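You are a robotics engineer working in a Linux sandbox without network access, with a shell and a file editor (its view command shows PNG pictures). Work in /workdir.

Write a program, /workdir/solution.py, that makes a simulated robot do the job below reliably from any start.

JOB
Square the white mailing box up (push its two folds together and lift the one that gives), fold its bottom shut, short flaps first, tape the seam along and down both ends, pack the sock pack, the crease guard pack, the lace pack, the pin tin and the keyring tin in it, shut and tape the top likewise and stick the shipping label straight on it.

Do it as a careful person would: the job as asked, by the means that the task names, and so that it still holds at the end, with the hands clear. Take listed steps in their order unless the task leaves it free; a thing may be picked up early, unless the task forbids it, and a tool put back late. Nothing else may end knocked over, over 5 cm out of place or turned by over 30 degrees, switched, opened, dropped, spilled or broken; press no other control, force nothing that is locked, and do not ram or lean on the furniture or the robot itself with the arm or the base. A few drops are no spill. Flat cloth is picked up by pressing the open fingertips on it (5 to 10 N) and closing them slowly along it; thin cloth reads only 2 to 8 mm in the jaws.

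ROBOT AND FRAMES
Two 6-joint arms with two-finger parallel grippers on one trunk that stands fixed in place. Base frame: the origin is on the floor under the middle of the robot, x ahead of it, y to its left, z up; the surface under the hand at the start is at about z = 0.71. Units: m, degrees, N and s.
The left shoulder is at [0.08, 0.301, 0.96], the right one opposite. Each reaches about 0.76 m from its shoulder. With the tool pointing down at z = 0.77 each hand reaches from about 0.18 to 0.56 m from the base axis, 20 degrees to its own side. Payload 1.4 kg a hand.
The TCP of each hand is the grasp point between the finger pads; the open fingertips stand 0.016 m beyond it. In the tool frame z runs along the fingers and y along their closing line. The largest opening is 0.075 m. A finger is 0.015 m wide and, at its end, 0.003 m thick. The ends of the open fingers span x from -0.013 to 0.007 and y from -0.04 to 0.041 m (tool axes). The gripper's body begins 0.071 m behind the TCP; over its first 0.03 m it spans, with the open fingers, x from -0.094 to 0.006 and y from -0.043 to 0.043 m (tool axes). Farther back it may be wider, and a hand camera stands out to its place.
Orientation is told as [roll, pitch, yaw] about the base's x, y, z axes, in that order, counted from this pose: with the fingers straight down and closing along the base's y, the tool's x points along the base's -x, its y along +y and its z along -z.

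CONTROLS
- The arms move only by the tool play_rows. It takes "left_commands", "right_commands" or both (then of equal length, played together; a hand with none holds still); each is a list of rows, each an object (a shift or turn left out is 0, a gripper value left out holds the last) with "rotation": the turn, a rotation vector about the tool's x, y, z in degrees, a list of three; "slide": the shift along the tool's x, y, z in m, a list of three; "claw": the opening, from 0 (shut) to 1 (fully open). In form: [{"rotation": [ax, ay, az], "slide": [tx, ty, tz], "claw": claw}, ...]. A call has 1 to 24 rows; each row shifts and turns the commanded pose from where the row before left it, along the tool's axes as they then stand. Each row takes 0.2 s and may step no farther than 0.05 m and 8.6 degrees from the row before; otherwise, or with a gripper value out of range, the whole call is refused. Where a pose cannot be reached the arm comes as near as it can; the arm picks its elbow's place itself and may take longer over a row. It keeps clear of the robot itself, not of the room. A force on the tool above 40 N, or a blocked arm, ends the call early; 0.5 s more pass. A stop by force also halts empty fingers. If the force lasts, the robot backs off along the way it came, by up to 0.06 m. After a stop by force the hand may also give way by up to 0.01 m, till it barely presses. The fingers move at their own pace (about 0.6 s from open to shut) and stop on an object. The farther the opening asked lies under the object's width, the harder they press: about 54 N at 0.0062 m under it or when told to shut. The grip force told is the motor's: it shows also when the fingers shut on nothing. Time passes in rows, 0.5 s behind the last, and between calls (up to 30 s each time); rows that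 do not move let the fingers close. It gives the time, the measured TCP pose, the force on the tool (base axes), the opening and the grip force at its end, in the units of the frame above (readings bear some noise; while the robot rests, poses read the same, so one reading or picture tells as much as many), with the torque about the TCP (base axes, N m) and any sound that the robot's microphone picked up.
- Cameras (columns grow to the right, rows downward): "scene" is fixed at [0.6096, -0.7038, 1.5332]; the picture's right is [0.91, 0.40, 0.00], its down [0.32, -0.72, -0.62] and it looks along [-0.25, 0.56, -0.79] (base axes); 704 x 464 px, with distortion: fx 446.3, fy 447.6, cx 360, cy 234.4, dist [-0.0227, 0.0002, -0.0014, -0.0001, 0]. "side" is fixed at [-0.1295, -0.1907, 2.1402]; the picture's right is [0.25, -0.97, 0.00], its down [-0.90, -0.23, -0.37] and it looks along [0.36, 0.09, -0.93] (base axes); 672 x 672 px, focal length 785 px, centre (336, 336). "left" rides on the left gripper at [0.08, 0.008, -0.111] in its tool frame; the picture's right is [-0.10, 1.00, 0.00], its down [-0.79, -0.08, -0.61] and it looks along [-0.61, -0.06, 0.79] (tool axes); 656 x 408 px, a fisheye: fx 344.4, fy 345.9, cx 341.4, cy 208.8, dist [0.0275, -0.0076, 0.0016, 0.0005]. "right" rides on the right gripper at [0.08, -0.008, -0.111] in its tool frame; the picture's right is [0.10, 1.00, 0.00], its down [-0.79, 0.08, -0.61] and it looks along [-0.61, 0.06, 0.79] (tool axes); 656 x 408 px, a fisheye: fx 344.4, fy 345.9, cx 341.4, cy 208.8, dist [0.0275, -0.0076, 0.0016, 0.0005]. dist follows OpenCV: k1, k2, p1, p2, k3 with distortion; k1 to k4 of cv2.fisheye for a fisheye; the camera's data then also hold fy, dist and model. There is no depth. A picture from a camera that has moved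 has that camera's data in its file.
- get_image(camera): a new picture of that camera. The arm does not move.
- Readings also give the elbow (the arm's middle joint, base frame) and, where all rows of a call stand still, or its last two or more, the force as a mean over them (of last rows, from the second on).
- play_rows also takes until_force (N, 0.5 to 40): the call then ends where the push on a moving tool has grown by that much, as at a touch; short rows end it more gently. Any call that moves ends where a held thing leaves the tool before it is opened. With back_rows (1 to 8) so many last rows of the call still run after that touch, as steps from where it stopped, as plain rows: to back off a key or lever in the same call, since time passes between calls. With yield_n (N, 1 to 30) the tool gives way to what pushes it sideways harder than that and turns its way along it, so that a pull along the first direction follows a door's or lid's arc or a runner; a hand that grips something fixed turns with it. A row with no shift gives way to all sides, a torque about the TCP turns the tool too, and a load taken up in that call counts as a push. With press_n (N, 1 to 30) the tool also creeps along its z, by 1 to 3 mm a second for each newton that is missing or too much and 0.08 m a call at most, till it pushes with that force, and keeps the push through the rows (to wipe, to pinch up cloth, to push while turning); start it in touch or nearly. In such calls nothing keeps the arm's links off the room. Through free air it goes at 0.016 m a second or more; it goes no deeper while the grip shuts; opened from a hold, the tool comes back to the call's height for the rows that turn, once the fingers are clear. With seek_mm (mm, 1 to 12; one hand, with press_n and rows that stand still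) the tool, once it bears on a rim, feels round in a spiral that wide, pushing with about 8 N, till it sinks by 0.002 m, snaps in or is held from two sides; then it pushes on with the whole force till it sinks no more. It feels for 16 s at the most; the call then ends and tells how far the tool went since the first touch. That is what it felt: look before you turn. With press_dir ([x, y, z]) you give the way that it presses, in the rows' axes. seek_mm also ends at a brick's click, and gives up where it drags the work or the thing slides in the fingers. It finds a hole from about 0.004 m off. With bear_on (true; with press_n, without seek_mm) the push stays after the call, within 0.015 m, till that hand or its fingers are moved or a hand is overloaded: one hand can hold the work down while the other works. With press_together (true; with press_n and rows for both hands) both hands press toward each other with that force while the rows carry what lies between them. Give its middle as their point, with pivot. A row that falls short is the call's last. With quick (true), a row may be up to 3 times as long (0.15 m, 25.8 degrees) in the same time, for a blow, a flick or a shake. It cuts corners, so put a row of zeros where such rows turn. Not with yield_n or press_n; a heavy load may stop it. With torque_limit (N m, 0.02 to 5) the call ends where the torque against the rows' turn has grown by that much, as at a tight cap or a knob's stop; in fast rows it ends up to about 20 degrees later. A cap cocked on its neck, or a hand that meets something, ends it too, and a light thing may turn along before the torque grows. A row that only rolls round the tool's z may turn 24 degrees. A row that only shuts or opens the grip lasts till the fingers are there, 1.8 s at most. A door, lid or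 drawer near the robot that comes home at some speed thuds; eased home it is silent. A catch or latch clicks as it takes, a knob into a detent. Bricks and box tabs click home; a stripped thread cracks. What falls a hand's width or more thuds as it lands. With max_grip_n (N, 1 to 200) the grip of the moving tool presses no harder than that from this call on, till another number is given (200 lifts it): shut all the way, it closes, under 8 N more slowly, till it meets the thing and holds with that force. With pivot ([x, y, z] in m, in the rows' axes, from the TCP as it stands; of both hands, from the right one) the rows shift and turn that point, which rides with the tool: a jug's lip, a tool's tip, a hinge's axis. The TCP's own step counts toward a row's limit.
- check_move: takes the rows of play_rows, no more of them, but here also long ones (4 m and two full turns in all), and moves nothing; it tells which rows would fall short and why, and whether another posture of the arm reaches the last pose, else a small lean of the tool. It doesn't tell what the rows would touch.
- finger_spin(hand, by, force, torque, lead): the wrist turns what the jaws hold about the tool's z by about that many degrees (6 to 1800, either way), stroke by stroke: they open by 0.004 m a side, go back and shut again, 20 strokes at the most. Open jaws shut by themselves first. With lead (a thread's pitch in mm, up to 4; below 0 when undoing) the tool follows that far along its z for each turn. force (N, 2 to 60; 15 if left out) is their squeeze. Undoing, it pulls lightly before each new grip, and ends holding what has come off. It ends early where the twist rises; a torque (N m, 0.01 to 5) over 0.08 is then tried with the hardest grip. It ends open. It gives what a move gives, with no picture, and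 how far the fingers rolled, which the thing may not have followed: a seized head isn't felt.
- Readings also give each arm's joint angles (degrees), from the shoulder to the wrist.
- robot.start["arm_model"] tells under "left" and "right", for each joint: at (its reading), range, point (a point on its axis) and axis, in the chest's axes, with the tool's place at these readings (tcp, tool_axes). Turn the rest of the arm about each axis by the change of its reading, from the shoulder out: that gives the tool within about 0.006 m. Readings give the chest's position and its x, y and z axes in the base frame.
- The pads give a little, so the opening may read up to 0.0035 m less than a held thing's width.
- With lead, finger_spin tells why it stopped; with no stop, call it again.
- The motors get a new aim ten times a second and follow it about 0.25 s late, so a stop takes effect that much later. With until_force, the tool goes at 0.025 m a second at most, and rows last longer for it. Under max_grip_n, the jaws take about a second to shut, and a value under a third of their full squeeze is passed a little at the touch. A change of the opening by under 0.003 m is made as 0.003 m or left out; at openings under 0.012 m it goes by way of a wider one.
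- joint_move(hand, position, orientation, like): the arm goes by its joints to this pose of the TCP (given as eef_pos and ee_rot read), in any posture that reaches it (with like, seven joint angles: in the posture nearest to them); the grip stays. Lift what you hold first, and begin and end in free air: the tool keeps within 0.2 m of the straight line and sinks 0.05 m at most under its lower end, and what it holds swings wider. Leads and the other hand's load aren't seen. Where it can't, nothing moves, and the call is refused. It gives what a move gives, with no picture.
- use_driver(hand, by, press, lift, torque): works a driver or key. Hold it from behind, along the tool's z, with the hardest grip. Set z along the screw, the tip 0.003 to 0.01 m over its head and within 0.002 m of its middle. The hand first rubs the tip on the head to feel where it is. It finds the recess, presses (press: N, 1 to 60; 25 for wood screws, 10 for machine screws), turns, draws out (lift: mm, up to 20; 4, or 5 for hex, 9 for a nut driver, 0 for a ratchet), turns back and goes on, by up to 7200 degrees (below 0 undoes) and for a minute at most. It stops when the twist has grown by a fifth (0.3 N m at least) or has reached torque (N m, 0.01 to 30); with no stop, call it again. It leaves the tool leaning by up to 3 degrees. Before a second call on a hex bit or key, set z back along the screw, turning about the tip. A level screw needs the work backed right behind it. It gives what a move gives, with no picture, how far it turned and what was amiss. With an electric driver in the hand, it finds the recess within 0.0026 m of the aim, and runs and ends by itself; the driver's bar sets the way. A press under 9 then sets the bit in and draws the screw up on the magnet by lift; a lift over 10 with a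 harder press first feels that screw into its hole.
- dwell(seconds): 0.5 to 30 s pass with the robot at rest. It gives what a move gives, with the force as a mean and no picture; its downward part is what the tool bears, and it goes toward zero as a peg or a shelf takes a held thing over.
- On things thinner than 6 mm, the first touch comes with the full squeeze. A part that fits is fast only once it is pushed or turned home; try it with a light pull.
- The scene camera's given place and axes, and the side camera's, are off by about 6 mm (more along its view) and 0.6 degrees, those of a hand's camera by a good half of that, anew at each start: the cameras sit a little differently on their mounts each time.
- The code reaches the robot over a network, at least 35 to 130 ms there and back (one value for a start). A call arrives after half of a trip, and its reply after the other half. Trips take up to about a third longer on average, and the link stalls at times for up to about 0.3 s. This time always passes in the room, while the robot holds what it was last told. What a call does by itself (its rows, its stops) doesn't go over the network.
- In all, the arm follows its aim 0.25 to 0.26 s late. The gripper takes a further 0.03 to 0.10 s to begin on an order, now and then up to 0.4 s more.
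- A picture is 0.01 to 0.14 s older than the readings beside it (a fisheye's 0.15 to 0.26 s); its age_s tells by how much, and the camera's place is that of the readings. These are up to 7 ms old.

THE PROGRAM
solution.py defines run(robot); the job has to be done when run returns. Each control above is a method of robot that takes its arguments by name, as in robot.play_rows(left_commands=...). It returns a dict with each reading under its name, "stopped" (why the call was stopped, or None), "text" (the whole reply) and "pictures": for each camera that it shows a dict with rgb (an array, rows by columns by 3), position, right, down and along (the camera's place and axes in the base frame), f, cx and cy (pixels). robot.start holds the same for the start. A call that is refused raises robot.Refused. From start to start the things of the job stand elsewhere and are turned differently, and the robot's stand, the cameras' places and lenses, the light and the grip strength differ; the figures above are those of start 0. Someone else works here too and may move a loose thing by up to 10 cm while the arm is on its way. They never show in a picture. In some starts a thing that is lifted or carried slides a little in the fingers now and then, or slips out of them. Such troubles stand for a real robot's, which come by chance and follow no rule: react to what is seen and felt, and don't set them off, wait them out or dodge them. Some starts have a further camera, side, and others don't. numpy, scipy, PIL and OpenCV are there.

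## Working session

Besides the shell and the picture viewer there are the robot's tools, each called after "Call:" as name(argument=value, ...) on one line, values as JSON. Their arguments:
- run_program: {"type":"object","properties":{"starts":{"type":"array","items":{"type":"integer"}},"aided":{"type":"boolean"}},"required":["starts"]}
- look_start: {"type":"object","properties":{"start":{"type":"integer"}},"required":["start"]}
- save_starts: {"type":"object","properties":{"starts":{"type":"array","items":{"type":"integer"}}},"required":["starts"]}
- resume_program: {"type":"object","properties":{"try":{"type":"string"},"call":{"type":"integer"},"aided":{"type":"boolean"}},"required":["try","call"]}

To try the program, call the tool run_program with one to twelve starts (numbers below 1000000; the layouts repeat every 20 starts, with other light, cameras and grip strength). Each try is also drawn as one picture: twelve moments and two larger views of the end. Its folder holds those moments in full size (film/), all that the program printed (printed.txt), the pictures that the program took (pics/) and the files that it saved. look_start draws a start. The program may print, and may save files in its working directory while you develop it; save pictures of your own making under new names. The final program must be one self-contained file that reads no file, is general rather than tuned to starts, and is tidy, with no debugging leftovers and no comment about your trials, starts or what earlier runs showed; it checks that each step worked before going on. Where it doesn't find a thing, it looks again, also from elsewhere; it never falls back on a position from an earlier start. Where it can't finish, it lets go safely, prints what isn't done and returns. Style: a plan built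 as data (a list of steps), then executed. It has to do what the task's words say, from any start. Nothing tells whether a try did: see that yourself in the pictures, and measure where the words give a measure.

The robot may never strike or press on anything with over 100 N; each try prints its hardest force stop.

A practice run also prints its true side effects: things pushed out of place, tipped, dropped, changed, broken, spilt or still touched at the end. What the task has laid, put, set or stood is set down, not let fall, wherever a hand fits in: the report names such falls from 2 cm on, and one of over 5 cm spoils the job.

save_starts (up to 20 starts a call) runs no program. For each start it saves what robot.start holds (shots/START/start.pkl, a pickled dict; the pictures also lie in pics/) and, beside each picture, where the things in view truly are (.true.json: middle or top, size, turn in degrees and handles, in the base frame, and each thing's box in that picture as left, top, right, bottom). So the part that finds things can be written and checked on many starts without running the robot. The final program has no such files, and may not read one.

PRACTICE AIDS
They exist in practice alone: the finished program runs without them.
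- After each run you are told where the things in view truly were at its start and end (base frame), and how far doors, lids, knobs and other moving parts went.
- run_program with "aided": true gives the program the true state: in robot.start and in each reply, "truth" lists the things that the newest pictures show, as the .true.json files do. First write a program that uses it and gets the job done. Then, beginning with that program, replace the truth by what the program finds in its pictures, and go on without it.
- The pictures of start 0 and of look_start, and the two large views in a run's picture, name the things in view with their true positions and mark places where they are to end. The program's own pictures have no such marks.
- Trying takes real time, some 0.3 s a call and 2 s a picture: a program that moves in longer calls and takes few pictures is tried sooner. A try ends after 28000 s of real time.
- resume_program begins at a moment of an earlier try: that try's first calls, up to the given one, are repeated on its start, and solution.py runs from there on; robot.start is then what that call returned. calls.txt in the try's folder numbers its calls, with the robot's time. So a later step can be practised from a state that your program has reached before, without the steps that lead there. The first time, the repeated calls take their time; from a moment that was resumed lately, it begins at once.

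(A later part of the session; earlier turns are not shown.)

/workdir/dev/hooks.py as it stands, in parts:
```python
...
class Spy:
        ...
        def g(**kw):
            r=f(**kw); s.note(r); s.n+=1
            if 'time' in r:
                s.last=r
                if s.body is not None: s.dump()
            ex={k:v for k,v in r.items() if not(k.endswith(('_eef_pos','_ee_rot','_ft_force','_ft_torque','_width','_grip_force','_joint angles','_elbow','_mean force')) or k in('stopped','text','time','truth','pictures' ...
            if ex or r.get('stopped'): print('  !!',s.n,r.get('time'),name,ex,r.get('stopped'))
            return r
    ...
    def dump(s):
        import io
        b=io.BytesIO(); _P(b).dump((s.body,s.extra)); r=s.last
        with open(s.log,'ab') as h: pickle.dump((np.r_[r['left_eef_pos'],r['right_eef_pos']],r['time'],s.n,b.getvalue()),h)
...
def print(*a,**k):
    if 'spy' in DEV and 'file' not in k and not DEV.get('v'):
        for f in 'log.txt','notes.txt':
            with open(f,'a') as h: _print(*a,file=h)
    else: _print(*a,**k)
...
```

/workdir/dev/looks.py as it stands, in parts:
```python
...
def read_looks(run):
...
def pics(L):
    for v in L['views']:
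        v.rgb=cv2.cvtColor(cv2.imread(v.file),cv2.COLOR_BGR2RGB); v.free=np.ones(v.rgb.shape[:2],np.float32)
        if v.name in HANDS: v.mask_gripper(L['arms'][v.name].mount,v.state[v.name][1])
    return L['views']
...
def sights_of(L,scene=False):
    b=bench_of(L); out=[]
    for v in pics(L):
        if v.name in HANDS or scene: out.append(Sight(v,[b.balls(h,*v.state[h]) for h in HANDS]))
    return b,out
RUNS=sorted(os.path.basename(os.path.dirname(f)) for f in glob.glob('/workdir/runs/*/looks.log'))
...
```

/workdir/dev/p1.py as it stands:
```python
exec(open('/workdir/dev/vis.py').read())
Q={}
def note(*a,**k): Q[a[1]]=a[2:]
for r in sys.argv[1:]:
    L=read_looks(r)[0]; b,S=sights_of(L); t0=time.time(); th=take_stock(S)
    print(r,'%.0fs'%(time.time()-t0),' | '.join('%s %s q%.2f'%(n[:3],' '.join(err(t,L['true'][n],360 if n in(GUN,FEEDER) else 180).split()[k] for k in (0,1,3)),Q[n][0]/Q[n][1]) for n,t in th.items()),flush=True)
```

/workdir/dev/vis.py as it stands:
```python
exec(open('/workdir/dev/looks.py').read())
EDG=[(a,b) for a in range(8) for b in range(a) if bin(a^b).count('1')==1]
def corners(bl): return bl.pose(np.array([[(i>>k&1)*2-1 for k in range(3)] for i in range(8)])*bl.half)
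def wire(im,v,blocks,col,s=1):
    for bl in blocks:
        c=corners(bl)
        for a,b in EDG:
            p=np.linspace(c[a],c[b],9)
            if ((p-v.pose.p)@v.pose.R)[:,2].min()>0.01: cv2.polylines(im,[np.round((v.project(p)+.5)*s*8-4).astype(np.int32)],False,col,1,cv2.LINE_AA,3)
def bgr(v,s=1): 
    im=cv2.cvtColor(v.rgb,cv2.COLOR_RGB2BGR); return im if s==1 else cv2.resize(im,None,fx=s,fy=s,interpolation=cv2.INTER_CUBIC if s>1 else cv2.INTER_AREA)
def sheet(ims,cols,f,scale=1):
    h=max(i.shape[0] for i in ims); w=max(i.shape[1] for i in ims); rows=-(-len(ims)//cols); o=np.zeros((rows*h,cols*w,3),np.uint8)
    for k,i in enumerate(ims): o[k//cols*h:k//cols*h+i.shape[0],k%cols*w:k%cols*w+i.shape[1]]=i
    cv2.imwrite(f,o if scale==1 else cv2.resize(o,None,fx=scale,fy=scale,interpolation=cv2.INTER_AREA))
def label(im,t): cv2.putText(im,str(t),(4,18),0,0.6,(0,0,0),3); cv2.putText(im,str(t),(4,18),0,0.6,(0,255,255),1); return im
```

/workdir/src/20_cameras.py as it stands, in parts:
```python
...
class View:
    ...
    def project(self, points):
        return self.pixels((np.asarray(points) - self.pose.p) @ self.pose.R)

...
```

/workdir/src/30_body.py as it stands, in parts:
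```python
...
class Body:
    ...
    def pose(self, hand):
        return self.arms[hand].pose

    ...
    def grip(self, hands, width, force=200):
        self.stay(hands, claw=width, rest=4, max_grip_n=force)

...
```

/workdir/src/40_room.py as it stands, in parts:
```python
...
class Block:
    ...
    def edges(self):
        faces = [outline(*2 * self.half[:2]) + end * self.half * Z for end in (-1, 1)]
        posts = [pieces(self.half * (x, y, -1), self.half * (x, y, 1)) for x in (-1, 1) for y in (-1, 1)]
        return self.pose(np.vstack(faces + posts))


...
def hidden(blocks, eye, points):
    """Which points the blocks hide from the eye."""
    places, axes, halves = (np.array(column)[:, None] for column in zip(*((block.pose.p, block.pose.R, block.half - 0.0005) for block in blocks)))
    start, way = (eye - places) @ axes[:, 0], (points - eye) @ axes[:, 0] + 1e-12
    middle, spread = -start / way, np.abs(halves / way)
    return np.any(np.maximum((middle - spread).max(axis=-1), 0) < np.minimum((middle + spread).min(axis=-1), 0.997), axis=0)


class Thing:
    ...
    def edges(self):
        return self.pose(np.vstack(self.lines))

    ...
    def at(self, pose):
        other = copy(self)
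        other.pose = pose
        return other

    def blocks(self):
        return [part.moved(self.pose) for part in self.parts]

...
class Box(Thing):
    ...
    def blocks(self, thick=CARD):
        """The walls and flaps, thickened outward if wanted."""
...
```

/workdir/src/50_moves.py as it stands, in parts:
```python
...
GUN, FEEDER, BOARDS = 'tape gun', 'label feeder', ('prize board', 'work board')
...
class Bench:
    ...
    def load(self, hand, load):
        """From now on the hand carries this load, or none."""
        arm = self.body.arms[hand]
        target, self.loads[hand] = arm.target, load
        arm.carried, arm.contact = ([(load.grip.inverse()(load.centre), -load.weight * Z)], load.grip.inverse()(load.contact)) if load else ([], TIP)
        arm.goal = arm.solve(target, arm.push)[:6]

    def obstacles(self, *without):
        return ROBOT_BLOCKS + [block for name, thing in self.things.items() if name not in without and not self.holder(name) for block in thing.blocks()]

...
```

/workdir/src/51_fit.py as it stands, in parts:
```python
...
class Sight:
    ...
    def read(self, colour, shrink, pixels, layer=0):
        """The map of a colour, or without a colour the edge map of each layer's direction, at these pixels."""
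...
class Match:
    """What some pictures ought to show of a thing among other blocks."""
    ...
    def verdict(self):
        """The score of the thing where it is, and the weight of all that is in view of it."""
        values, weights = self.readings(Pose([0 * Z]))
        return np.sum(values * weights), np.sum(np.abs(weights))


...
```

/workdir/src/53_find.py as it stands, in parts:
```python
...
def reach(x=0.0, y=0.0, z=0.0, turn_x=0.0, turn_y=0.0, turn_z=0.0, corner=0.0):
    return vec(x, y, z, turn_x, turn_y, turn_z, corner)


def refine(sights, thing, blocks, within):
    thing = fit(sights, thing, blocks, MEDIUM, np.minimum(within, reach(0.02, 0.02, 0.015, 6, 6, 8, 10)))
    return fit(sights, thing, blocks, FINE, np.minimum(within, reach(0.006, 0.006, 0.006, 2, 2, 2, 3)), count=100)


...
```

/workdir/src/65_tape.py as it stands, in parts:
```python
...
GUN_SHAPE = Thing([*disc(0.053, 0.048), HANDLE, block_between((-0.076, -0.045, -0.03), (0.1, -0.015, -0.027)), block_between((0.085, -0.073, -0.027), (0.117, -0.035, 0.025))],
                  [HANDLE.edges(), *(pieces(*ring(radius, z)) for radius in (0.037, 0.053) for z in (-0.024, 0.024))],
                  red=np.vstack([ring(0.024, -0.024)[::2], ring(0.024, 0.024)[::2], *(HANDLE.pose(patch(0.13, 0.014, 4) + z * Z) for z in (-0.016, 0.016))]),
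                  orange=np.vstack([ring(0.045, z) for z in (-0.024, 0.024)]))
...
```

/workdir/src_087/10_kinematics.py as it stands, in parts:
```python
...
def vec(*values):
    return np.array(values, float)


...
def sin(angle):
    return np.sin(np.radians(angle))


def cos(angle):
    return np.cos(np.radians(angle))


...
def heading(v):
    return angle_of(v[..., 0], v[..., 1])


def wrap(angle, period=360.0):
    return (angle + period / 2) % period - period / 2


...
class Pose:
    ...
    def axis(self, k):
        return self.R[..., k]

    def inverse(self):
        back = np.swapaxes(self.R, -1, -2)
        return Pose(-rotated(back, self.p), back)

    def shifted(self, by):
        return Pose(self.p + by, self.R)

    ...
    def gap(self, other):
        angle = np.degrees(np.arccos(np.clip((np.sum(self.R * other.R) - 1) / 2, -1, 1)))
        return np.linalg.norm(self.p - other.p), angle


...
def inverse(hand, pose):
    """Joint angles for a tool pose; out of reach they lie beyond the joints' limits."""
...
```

```bash
cd /workdir; cat > dev/p3.py <<'E'
exec(open('/workdir/dev/vis.py').read())
from collections import defaultdict
R=defaultdict(list)
rng=np.random.default_rng(0)
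for r in sys.argv[1:]:
    for i,L in enumerate(read_looks(r)):
        if L['kind']!='confirm' or L['true'] is None: continue
        b,S=sights_of(L); n=L['name']; t=L['things'][n]; true=L['true']
        if n=='box': true=true; t=t.at(true.pose) if t.top_end==true.top_end and t.pose.gap(true.pose)[1]<30 else true
        else: t=true
        bl=b.obstacles(n); rz_=0 if getattr(t,'round',0) else 1
        f=refine(S,t,bl,reach(.02,.02,turn_z=6*rz_)); s,w=Match(S,f,bl,FINE).verdict()
        row=[np.linalg.norm(f.pose.p-true.pose.p)*1000,abs(wrap(heading(f.pose.axis(0))-heading(true.pose.axis(0)),180))*rz_,s/max(w,1),w]
        for d in .03,.08:
            a=rng.uniform(0,360); m=t.at(t.pose.shifted(d*vec(cos(a),sin(a),0))); f=refine(S,m,bl,reach(.02,.02,turn_z=6*rz_)); s,w=Match(S,f,bl,FINE).verdict(); row+=[np.linalg.norm(f.pose.p-m.pose.p)*1000,s/max(w,1)]
        R[n[:4]+' '+L['aim'][:24]].append(row+[int(r[-3:]),i])
pickle.dump(dict(R),open('/tmp/p3_%s.pkl'%sys.argv[1],'wb'))
E
cat > /tmp/sum3.py <<'E'
import pickle,glob,numpy as np
from collections import defaultdict
R=defaultdict(list)
for f in glob.glob('/tmp/p3_*.pkl'):
    for k,v in pickle.load(open(f,'rb')).items(): R[k]+=v
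for k,v in R.items():
    v=np.array(v); j=v[:,0].argmax()
    print('%-30s n%2d mm %.0f/%.0f deg %.1f q %.2f..%.2f w %4.0f..%4.0f | 3cm: shift>=%.0f q<=%.2f | 8cm: shift>=%.0f q<=%.2f | worst %d:%d'%(k,len(v),np.median(v[:,0]),v[:,0].max(),v[:,1].max(),v[:,2].min(),v[:,2].max(),v[:,3].min(),v[:,3].max(),v[:,4].min(),v[:,5].max(),v[:,6].min(),v[:,7].max(),v[j,8],v[j,9]))
E
time (python3 dev/p3.py 087_start140 087_start143 087_start145 087_start147 085_start101 085_start102 > /tmp/o1 2>&1 &  python3 dev/p3.py 087_start149 087_start152 087_start157 087_start158 085_start110 > /tmp/o2 2>&1; wait); cat /tmp/o1 /tmp/o2; python3 /tmp/sum3.py
```

```text
box draw the flat box to the   n23 mm 2/5 deg 0.8 q 0.28..0.41 w  285.. 613 | 3cm: shift>=19 q<=0.41 | 8cm: shift>=5 q<=0.17 | worst 145:1
box square the box up          n14 mm 3/9 deg 1.7 q 0.32..0.42 w  367.. 401 | 3cm: shift>=11 q<=0.39 | 8cm: shift>=4 q<=0.32 | worst 101:13
box turn the box bottom up     n10 mm 3/7 deg 3.0 q 0.18..0.27 w  352.. 513 | 3cm: shift>=23 q<=0.27 | 8cm: shift>=19 q<=0.14 | worst 143:11
box fold the short bottom fl   n 9 mm 2/5 deg 0.4 q 0.24..0.35 w  416.. 523 | 3cm: shift>=27 q<=0.35 | 8cm: shift>=5 q<=0.08 | worst 149:7
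box fold the long bottom fla   n 9 mm 2/6 deg 0.8 q 0.23..0.36 w  346.. 437 | 3cm: shift>=25 q<=0.36 | 8cm: shift>=17 q<=0.09 | worst 152:9
tape take the tape gun in the  n11 mm 1/6 deg 1.3 q 0.35..0.45 w  162.. 296 | 3cm: shift>=26 q<=0.43 | 8cm: shift>=5 q<=0.16 | worst 152:12
box tape the left half of th   n10 mm 3/4 deg 0.6 q 0.21..0.33 w  273.. 296 | 3cm: shift>=27 q<=0.30 | 8cm: shift>=9 q<=0.21 | worst 145:17
box tape the right half of t   n 9 mm 2/6 deg 0.7 q 0.22..0.28 w  213.. 285 | 3cm: shift>=5 q<=0.27 | 8cm: shift>=12 q<=0.13 | worst 145:23
box tip the box on its side    n 6 mm 3/6 deg 1.2 q 0.15..0.21 w  215.. 691 | 3cm: shift>=21 q<=0.21 | 8cm: shift>=9 q<=0.08 | worst 149:27
box turn the box top up        n 6 mm 3/7 deg 2.0 q 0.14..0.29 w  220.. 351 | 3cm: shift>=19 q<=0.22 | 8cm: shift>=16 q<=0.03 | worst 101:41
sock pack the sock pack        n 6 mm 3/5 deg 1.1 q 0.36..0.49 w  116.. 143 | 3cm: shift>=15 q<=0.33 | 8cm: shift>=19 q<=0.34 | worst 157:33
box pack the sock pack         n 6 mm 2/5 deg 0.8 q 0.25..0.33 w  473.. 545 | 3cm: shift>=26 q<=0.32 | 8cm: shift>=15 q<=0.03 | worst 145:34
crea pack the crease guard pa  n 5 mm 3/4 deg 1.0 q 0.41..0.45 w  112.. 139 | 3cm: shift>=25 q<=0.43 | 8cm: shift>=15 q<=0.03 | worst 149:34
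box pack the crease guard pa   n 5 mm 2/3 deg 0.4 q 0.28..0.30 w  397.. 495 | 3cm: shift>=15 q<=0.30 | 8cm: shift>=14 q<=0.07 | worst 145:37
lace pack the lace pack        n 5 mm 3/5 deg 0.8 q 0.39..0.44 w  127.. 134 | 3cm: shift>=20 q<=0.35 | 8cm: shift>=22 q<=0.32 | worst 145:39
box pack the lace pack         n 5 mm 1/4 deg 0.7 q 0.23..0.34 w  463.. 517 | 3cm: shift>=27 q<=0.34 | 8cm: shift>=14 q<=0.08 | worst 145:40
pin  pack the pin tin          n 5 mm 3/4 deg 0.0 q 0.44..0.46 w  124.. 128 | 3cm: shift>=27 q<=0.46 | 8cm: shift>=19 q<=0.34 | worst 157:42
box pack the pin tin           n 5 mm 2/4 deg 0.5 q 0.28..0.33 w  476.. 547 | 3cm: shift>=26 q<=0.32 | 8cm: shift>=13 q<=0.10 | worst 145:43
keyr pack the keyring tin      n 5 mm 2/6 deg 0.0 q 0.15..0.48 w  121.. 150 | 3cm: shift>=12 q<=0.41 | 8cm: shift>=23 q<=0.43 | worst 149:43
box pack the keyring tin       n 5 mm 2/5 deg 0.7 q 0.24..0.31 w  436.. 472 | 3cm: shift>=26 q<=0.31 | 8cm: shift>=23 q<=0.03 | worst 145:46
box fold the short top flaps   n 5 mm 2/4 deg 0.3 q 0.25..0.34 w  510.. 524 | 3cm: shift>=27 q<=0.34 | 8cm: shift>=2 q<=0.05 | worst 145:48
box tuck the far flap over t   n 5 mm 3/3 deg 1.1 q 0.18..0.28 w  562.. 590 | 3cm: shift>=26 q<=0.28 | 8cm: shift>=10 q<=0.04 | worst 158:48
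box fold the long top flaps    n 7 mm 3/5 deg 0.3 q 0.22..0.34 w  333.. 386 | 3cm: shift>=26 q<=0.30 | 8cm: shift>=11 q<=0.05 | worst 145:66
labe take the label            n 4 mm 1/2 deg 0.6 q 0.35..0.45 w  240.. 305 | 3cm: shift>=22 q<=0.45 | 8cm: shift>=11 q<=0.15 | worst 149:69
box stick the label on         n 4 mm 3/3 deg 0.5 q 0.05..0.12 w  353.. 378 | 3cm: shift>=15 q<=0.14 | 8cm: shift>=22 q<=0.09 | worst 157:73
box set the box on the work    n19 mm 3/5 deg 1.7 q 0.09..0.29 w  227.. 476 | 3cm: shift>=15 q<=0.29 | 8cm: shift>=11 q<=0.05 | worst 145:72
tape take the tape gun         n 4 mm 2/3 deg 1.5 q 0.40..0.42 w  217.. 298 | 3cm: shift>=26 q<=0.42 | 8cm: shift>=15 q<=-0.10 | worst 110:32
box tack the bottom flaps do   n 4 mm 1/3 deg 0.6 q 0.29..0.32 w  266.. 272 | 3cm: shift>=27 q<=0.31 | 8cm: shift>=12 q<=0.22 | worst 110:21
box tape the bottom seam       n 7 mm 2/21 deg 1.4 q 0.08..0.29 w  209.. 310 | 3cm: shift>=23 q<=0.28 | 8cm: shift>=22 q<=0.26 | worst 101:31
real	1m18.331s
user	2m25.710s
sys	0m1.211s
```

```bash
cd /workdir; cat > /tmp/s5.py <<'E'
exec(open('/workdir/dev/vis.py').read())
for r in RUNS:
    Ls=read_looks(r)
    for i,L in enumerate(Ls):
        if L['kind']=='confirm' and L['true'] is not None:
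            t=L['things'][L['name']]; d,a=t.pose.gap(L['true'].pose)
            if d>.006: print(r[:3],r[-3:],i,L['name'][:8],L['aim'][:22],'%.0fmm %.0f'%(d*1000,a),end=' | ')
E
python3 /tmp/s5.py
```

```text
084 100 9 box fold the long bottom f 23mm 4 | 085 105 35 sock pac pack the sock pack 31mm 1 | 085 112 46 box set the box on the wor 27mm 19 | 085 115 28 box tip the box on its sid 25mm 12 | 085 117 32 box tape the bottom seam 30mm 9 | 
```

```bash
cd /workdir; cat > /tmp/s6.py <<'E'
exec(open('/workdir/dev/vis.py').read())
ims=[]
for r in '087_start140','087_start149':
    Ls=read_looks(r)
    for i,L in enumerate(Ls):
        if L['kind']=='label' or 'stick' in L['aim']:
            for v in pics(L)[:2]:
                if v.name=='right' or L['kind']=='find':
                    im=bgr(v); wire(im,v,L['things'][FEEDER].blocks(),(0,255,0)); ims.append(label(im,L['kind']+' '+v.name))
sheet(ims,4,'/tmp/a.png',0.55)
E
python3 /tmp/s6.py
```

```text
(no output)
```

View /tmp/a.png

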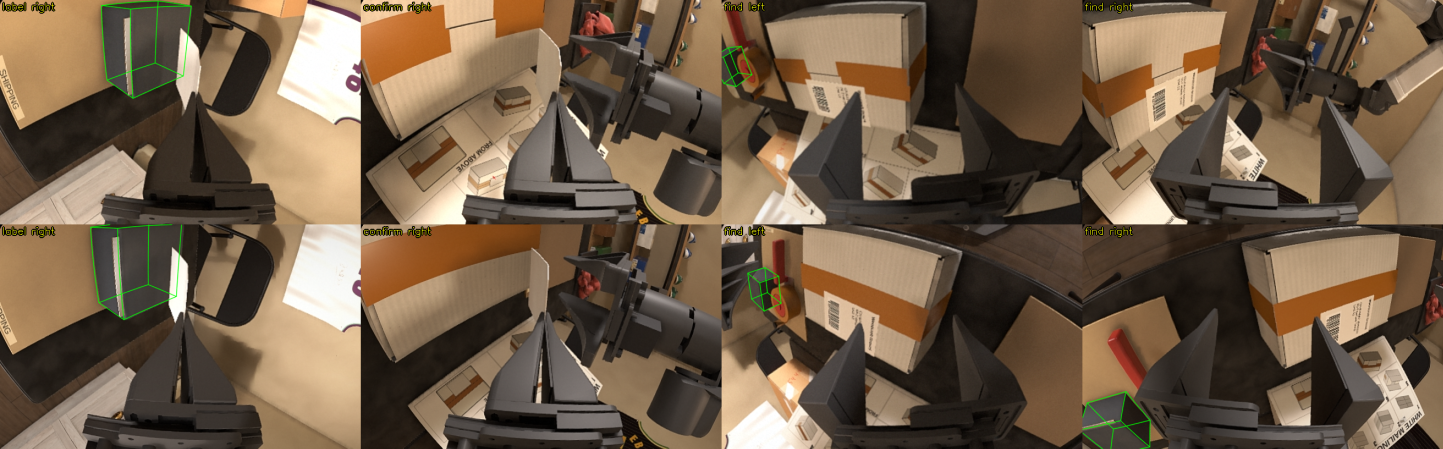

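```bash
cd /workdir
cat > /tmp/s7.py <<'E'
exec(open('/workdir/dev/vis.py').read())
ims=[]
for r in '087_start140',:
    Ls=read_looks(r)
    for i,L in enumerate(Ls):
        if L['kind']=='grip' and len(ims)<8:
            v=pics(L)[0]; h=L['name']; g=GUN_SHAPE.at(L['arms'][h].pose@L['loads'][h].grip.inverse()); im=bgr(v)
            e=g.edges().mean(1); e=e[~hidden(g.blocks(),v.pose.p,e)]
            for p in v.project(e): cv2.circle(im,tuple(p.round().astype(int).tolist()),2,(0,255,0),-1)
            ims.append(label(im,h+' '+L['aim'][:26]+str((L['true']*1000).round())))
sheet(ims,4,'/tmp/a.png',0.55)
E
python3 /tmp/s7.py; grep -h " grip " runs/087*/notes.txt | awk '{$1="";print}' | tr -s ' ' | cut -c7- | sed 's/pivot/p/;s/spin/s/' | tr '\n' '|' | cut -c1-3000
```

```text
right [ 6. 3. -7.] p -0.4 s -0.2| [ 6. 3. -7.] p -0.4 s -0.2|left [-1. 2. -2.] p -0.3 s -0.1|[-1. 2. -2.] p -0.3 s -0.1|left [ 0. -1. -1.] p 0.3 s -0.4|[ 0. -1. -1.] p 0.3 s -0.4|right [ 9. -0. -8.] p -0.4 s 0.1| [ 9. -0. -8.] p -0.4 s 0.1|left [2. 1. 0.] p -0.4 s 0.3|[2. 1. 0.] p -0.4 s 0.3|right [ 4. 1. -6.] p 1.0 s -0.2| [ 4. 1. -6.] p 1.0 s -0.2|right [-1. 0. 4.] p -1.6 s -0.7| [-1. 0. 4.] p -1.6 s -0.7|left [ 8. -5. 2.] p 0.3 s 1.0|[ 8. -5. 2.] p 0.3 s 1.0|right [ 2. -0. -12.] p -0.9 s -0.6| [ 2. -0. -12.] p -0.9 s -0.6|right [ 5. 4. -11.] p 1.9 s -0.2| [ 5. 4. -11.] p 1.9 s -0.2|left [ 2. 3. -3.] p -0.2 s 0.8|[ 2. 3. -3.] p -0.2 s 0.8|left [ -7. 1. -43.] p 18.3 s 1.0|[ -7. 1. -43.] p 18.3 s 1.0|right [ 8. 2. -9.] p -0.4 s 0.3| [ 8. 2. -9.] p -0.4 s 0.3|left [ 2. 3. -1.] p 0.5 s -0.4|[ 2. 3. -1.] p 0.5 s -0.4|right [ 2. 1. -0.] p -0.1 s 0.1| [ 2. 1. -0.] p -0.1 s 0.1|right [-2. 2. 4.] p -0.4 s 0.1| [-2. 2. 4.] p -0.4 s 0.1|left [ 1. -1. 2.] p -0.4 s 0.9|[ 1. -1. 2.] p -0.4 s 0.9|right [ 3. 0.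 -10.] p -0.9 s -0.2| [ 3. 0. -10.] p -0.9 s -0.2|right [ 4. 0. -8.] p -0.6 s 0.2| [ 4. 0. -8.] p -0.6 s 0.2|right [ 5. -1. -6.] p -0.1 s 0.0| [ 5. -1. -6.] p -0.1 s 0.0|left [ 6. -1. 2.] p -0.8 s -0.4|[ 6. -1. 2.] p -0.8 s -0.4|left [-1. -1. -2.] p 0.5 s -0.5|[-1. -1. -2.] p 0.5 s -0.5|right [ 5. 1. -9.] p 0.2 s 0.1| [ 5. 1. -9.] p 0.2 s 0.1|left [ 1. 2. -3.] p 0.5 s 0.0|[ 1. 2. -3.] p 0.5 s 0.0|right [ 6. 0. -7.] p 0.6 s 0.1| [ 6. 0. -7.] p 0.6 s 0.1|right [-2. 0. 2.] p -0.4 s -0.1| [-2. 0. 2.] p -0.4 s -0.1|left [ 1. -4. -1.] p -0.0 s -0.2|[ 1. -4. -1.] p -0.0 s -0.2|right [ 6. 1. -9.] p -1.7 s 0.9| [ 6. 1. -9.] p -1.7 s 0.9|right [ 4. -0. -14.] p 0.0 s -0.4| [ 4. -0. -14.] p 0.0 s -0.4|left [ 2. -1. 3.] p -0.9 s -0.2|[ 2. -1. 3.] p -0.9 s -0.2|left [-2. -2. -4.] p 1.2 s -0.7|[-2. -2. -4.] p 1.2 s -0.7|right [ 9. -5. -8.] p -0.8 s -0.3| [ 9. -5. -8.] p -0.8 s -0.3|left [ 7. -3. 3.] p -0.4 s 1.1|[ 7. -3. 3.] p -0.4 s 1.1|right [ 1. -2. 1.] p 0.3 s -0.0| [ 1. -2. 1.] p 0.3 s -0.0|right [ 0. -4. 1.] p -0.2 s 0.1| [ 0. -4. 1.] p -0.2 s 0.1|left [-1. -5. -3.] p -1.8 s -0.4|[-1. -5. -3.] p -1.8 s -0.4|right [ 3. -0. -15.] p -0.7 s 0.8| [ 3. -0. -15.] p -0.7 s 0.8|right [ 5. -0. -13.] p -0.0 s -0.1| [ 5. -0. -13.] p -0.0 s -0.1|left [ 1. -0. 3.] p -0.8 s 0.1|[ 1. -0. 3.] p -0.8 s 0.1|left [ 0. -1. -6.] p 2.3 s 0.1|[ 0. -1. -6.] p 2.3 s 0.1|right [ 9. -4. -9.] p -0.1 s -0.9| [ 9. -4. -9.] p -0.1 s -0.9|left [ 0. -5. 4.] p 0.1 s -1.0|[ 0. -5. 4.] p 0.1 s -1.0|right [ 4. -1. 4.] p 0.3 s 0.5| [ 4. -1. 4.] p 0.3 s 0.5|right [-0. -2. -1.] p 0.7 s 0.1| [-0. -2. -1.] p 0.7 s 0.1|left [-5. -4. -2.] p -1.3 s 1.1|[-5. -4. -2.] p -1.3 s 1.1|right [ 1. -1. -17.] p -1.1 s 0.6| [ 1. -1. -17.] p -1.1 s 0.6|right [-19. -1. -25.] p 1.3 s -0.4| [-19. -1. -25.] p 1.3 s -0.4|left [3. 1. 4.] p -0.9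 s -0.9|[3. 1. 4.] p -0.9 s -0.9|left [ 3. 0. -11.] p 4.1 s -1.0|[ 3. 0. -11.] p 4.1 s -1.0|right [ 6. -3. -8.] p -1.5 s -0.9| [ 6. -3. -8.] p -1.5 s -0.9|right [ 1. -1. -9.] p -0.0 s -
```

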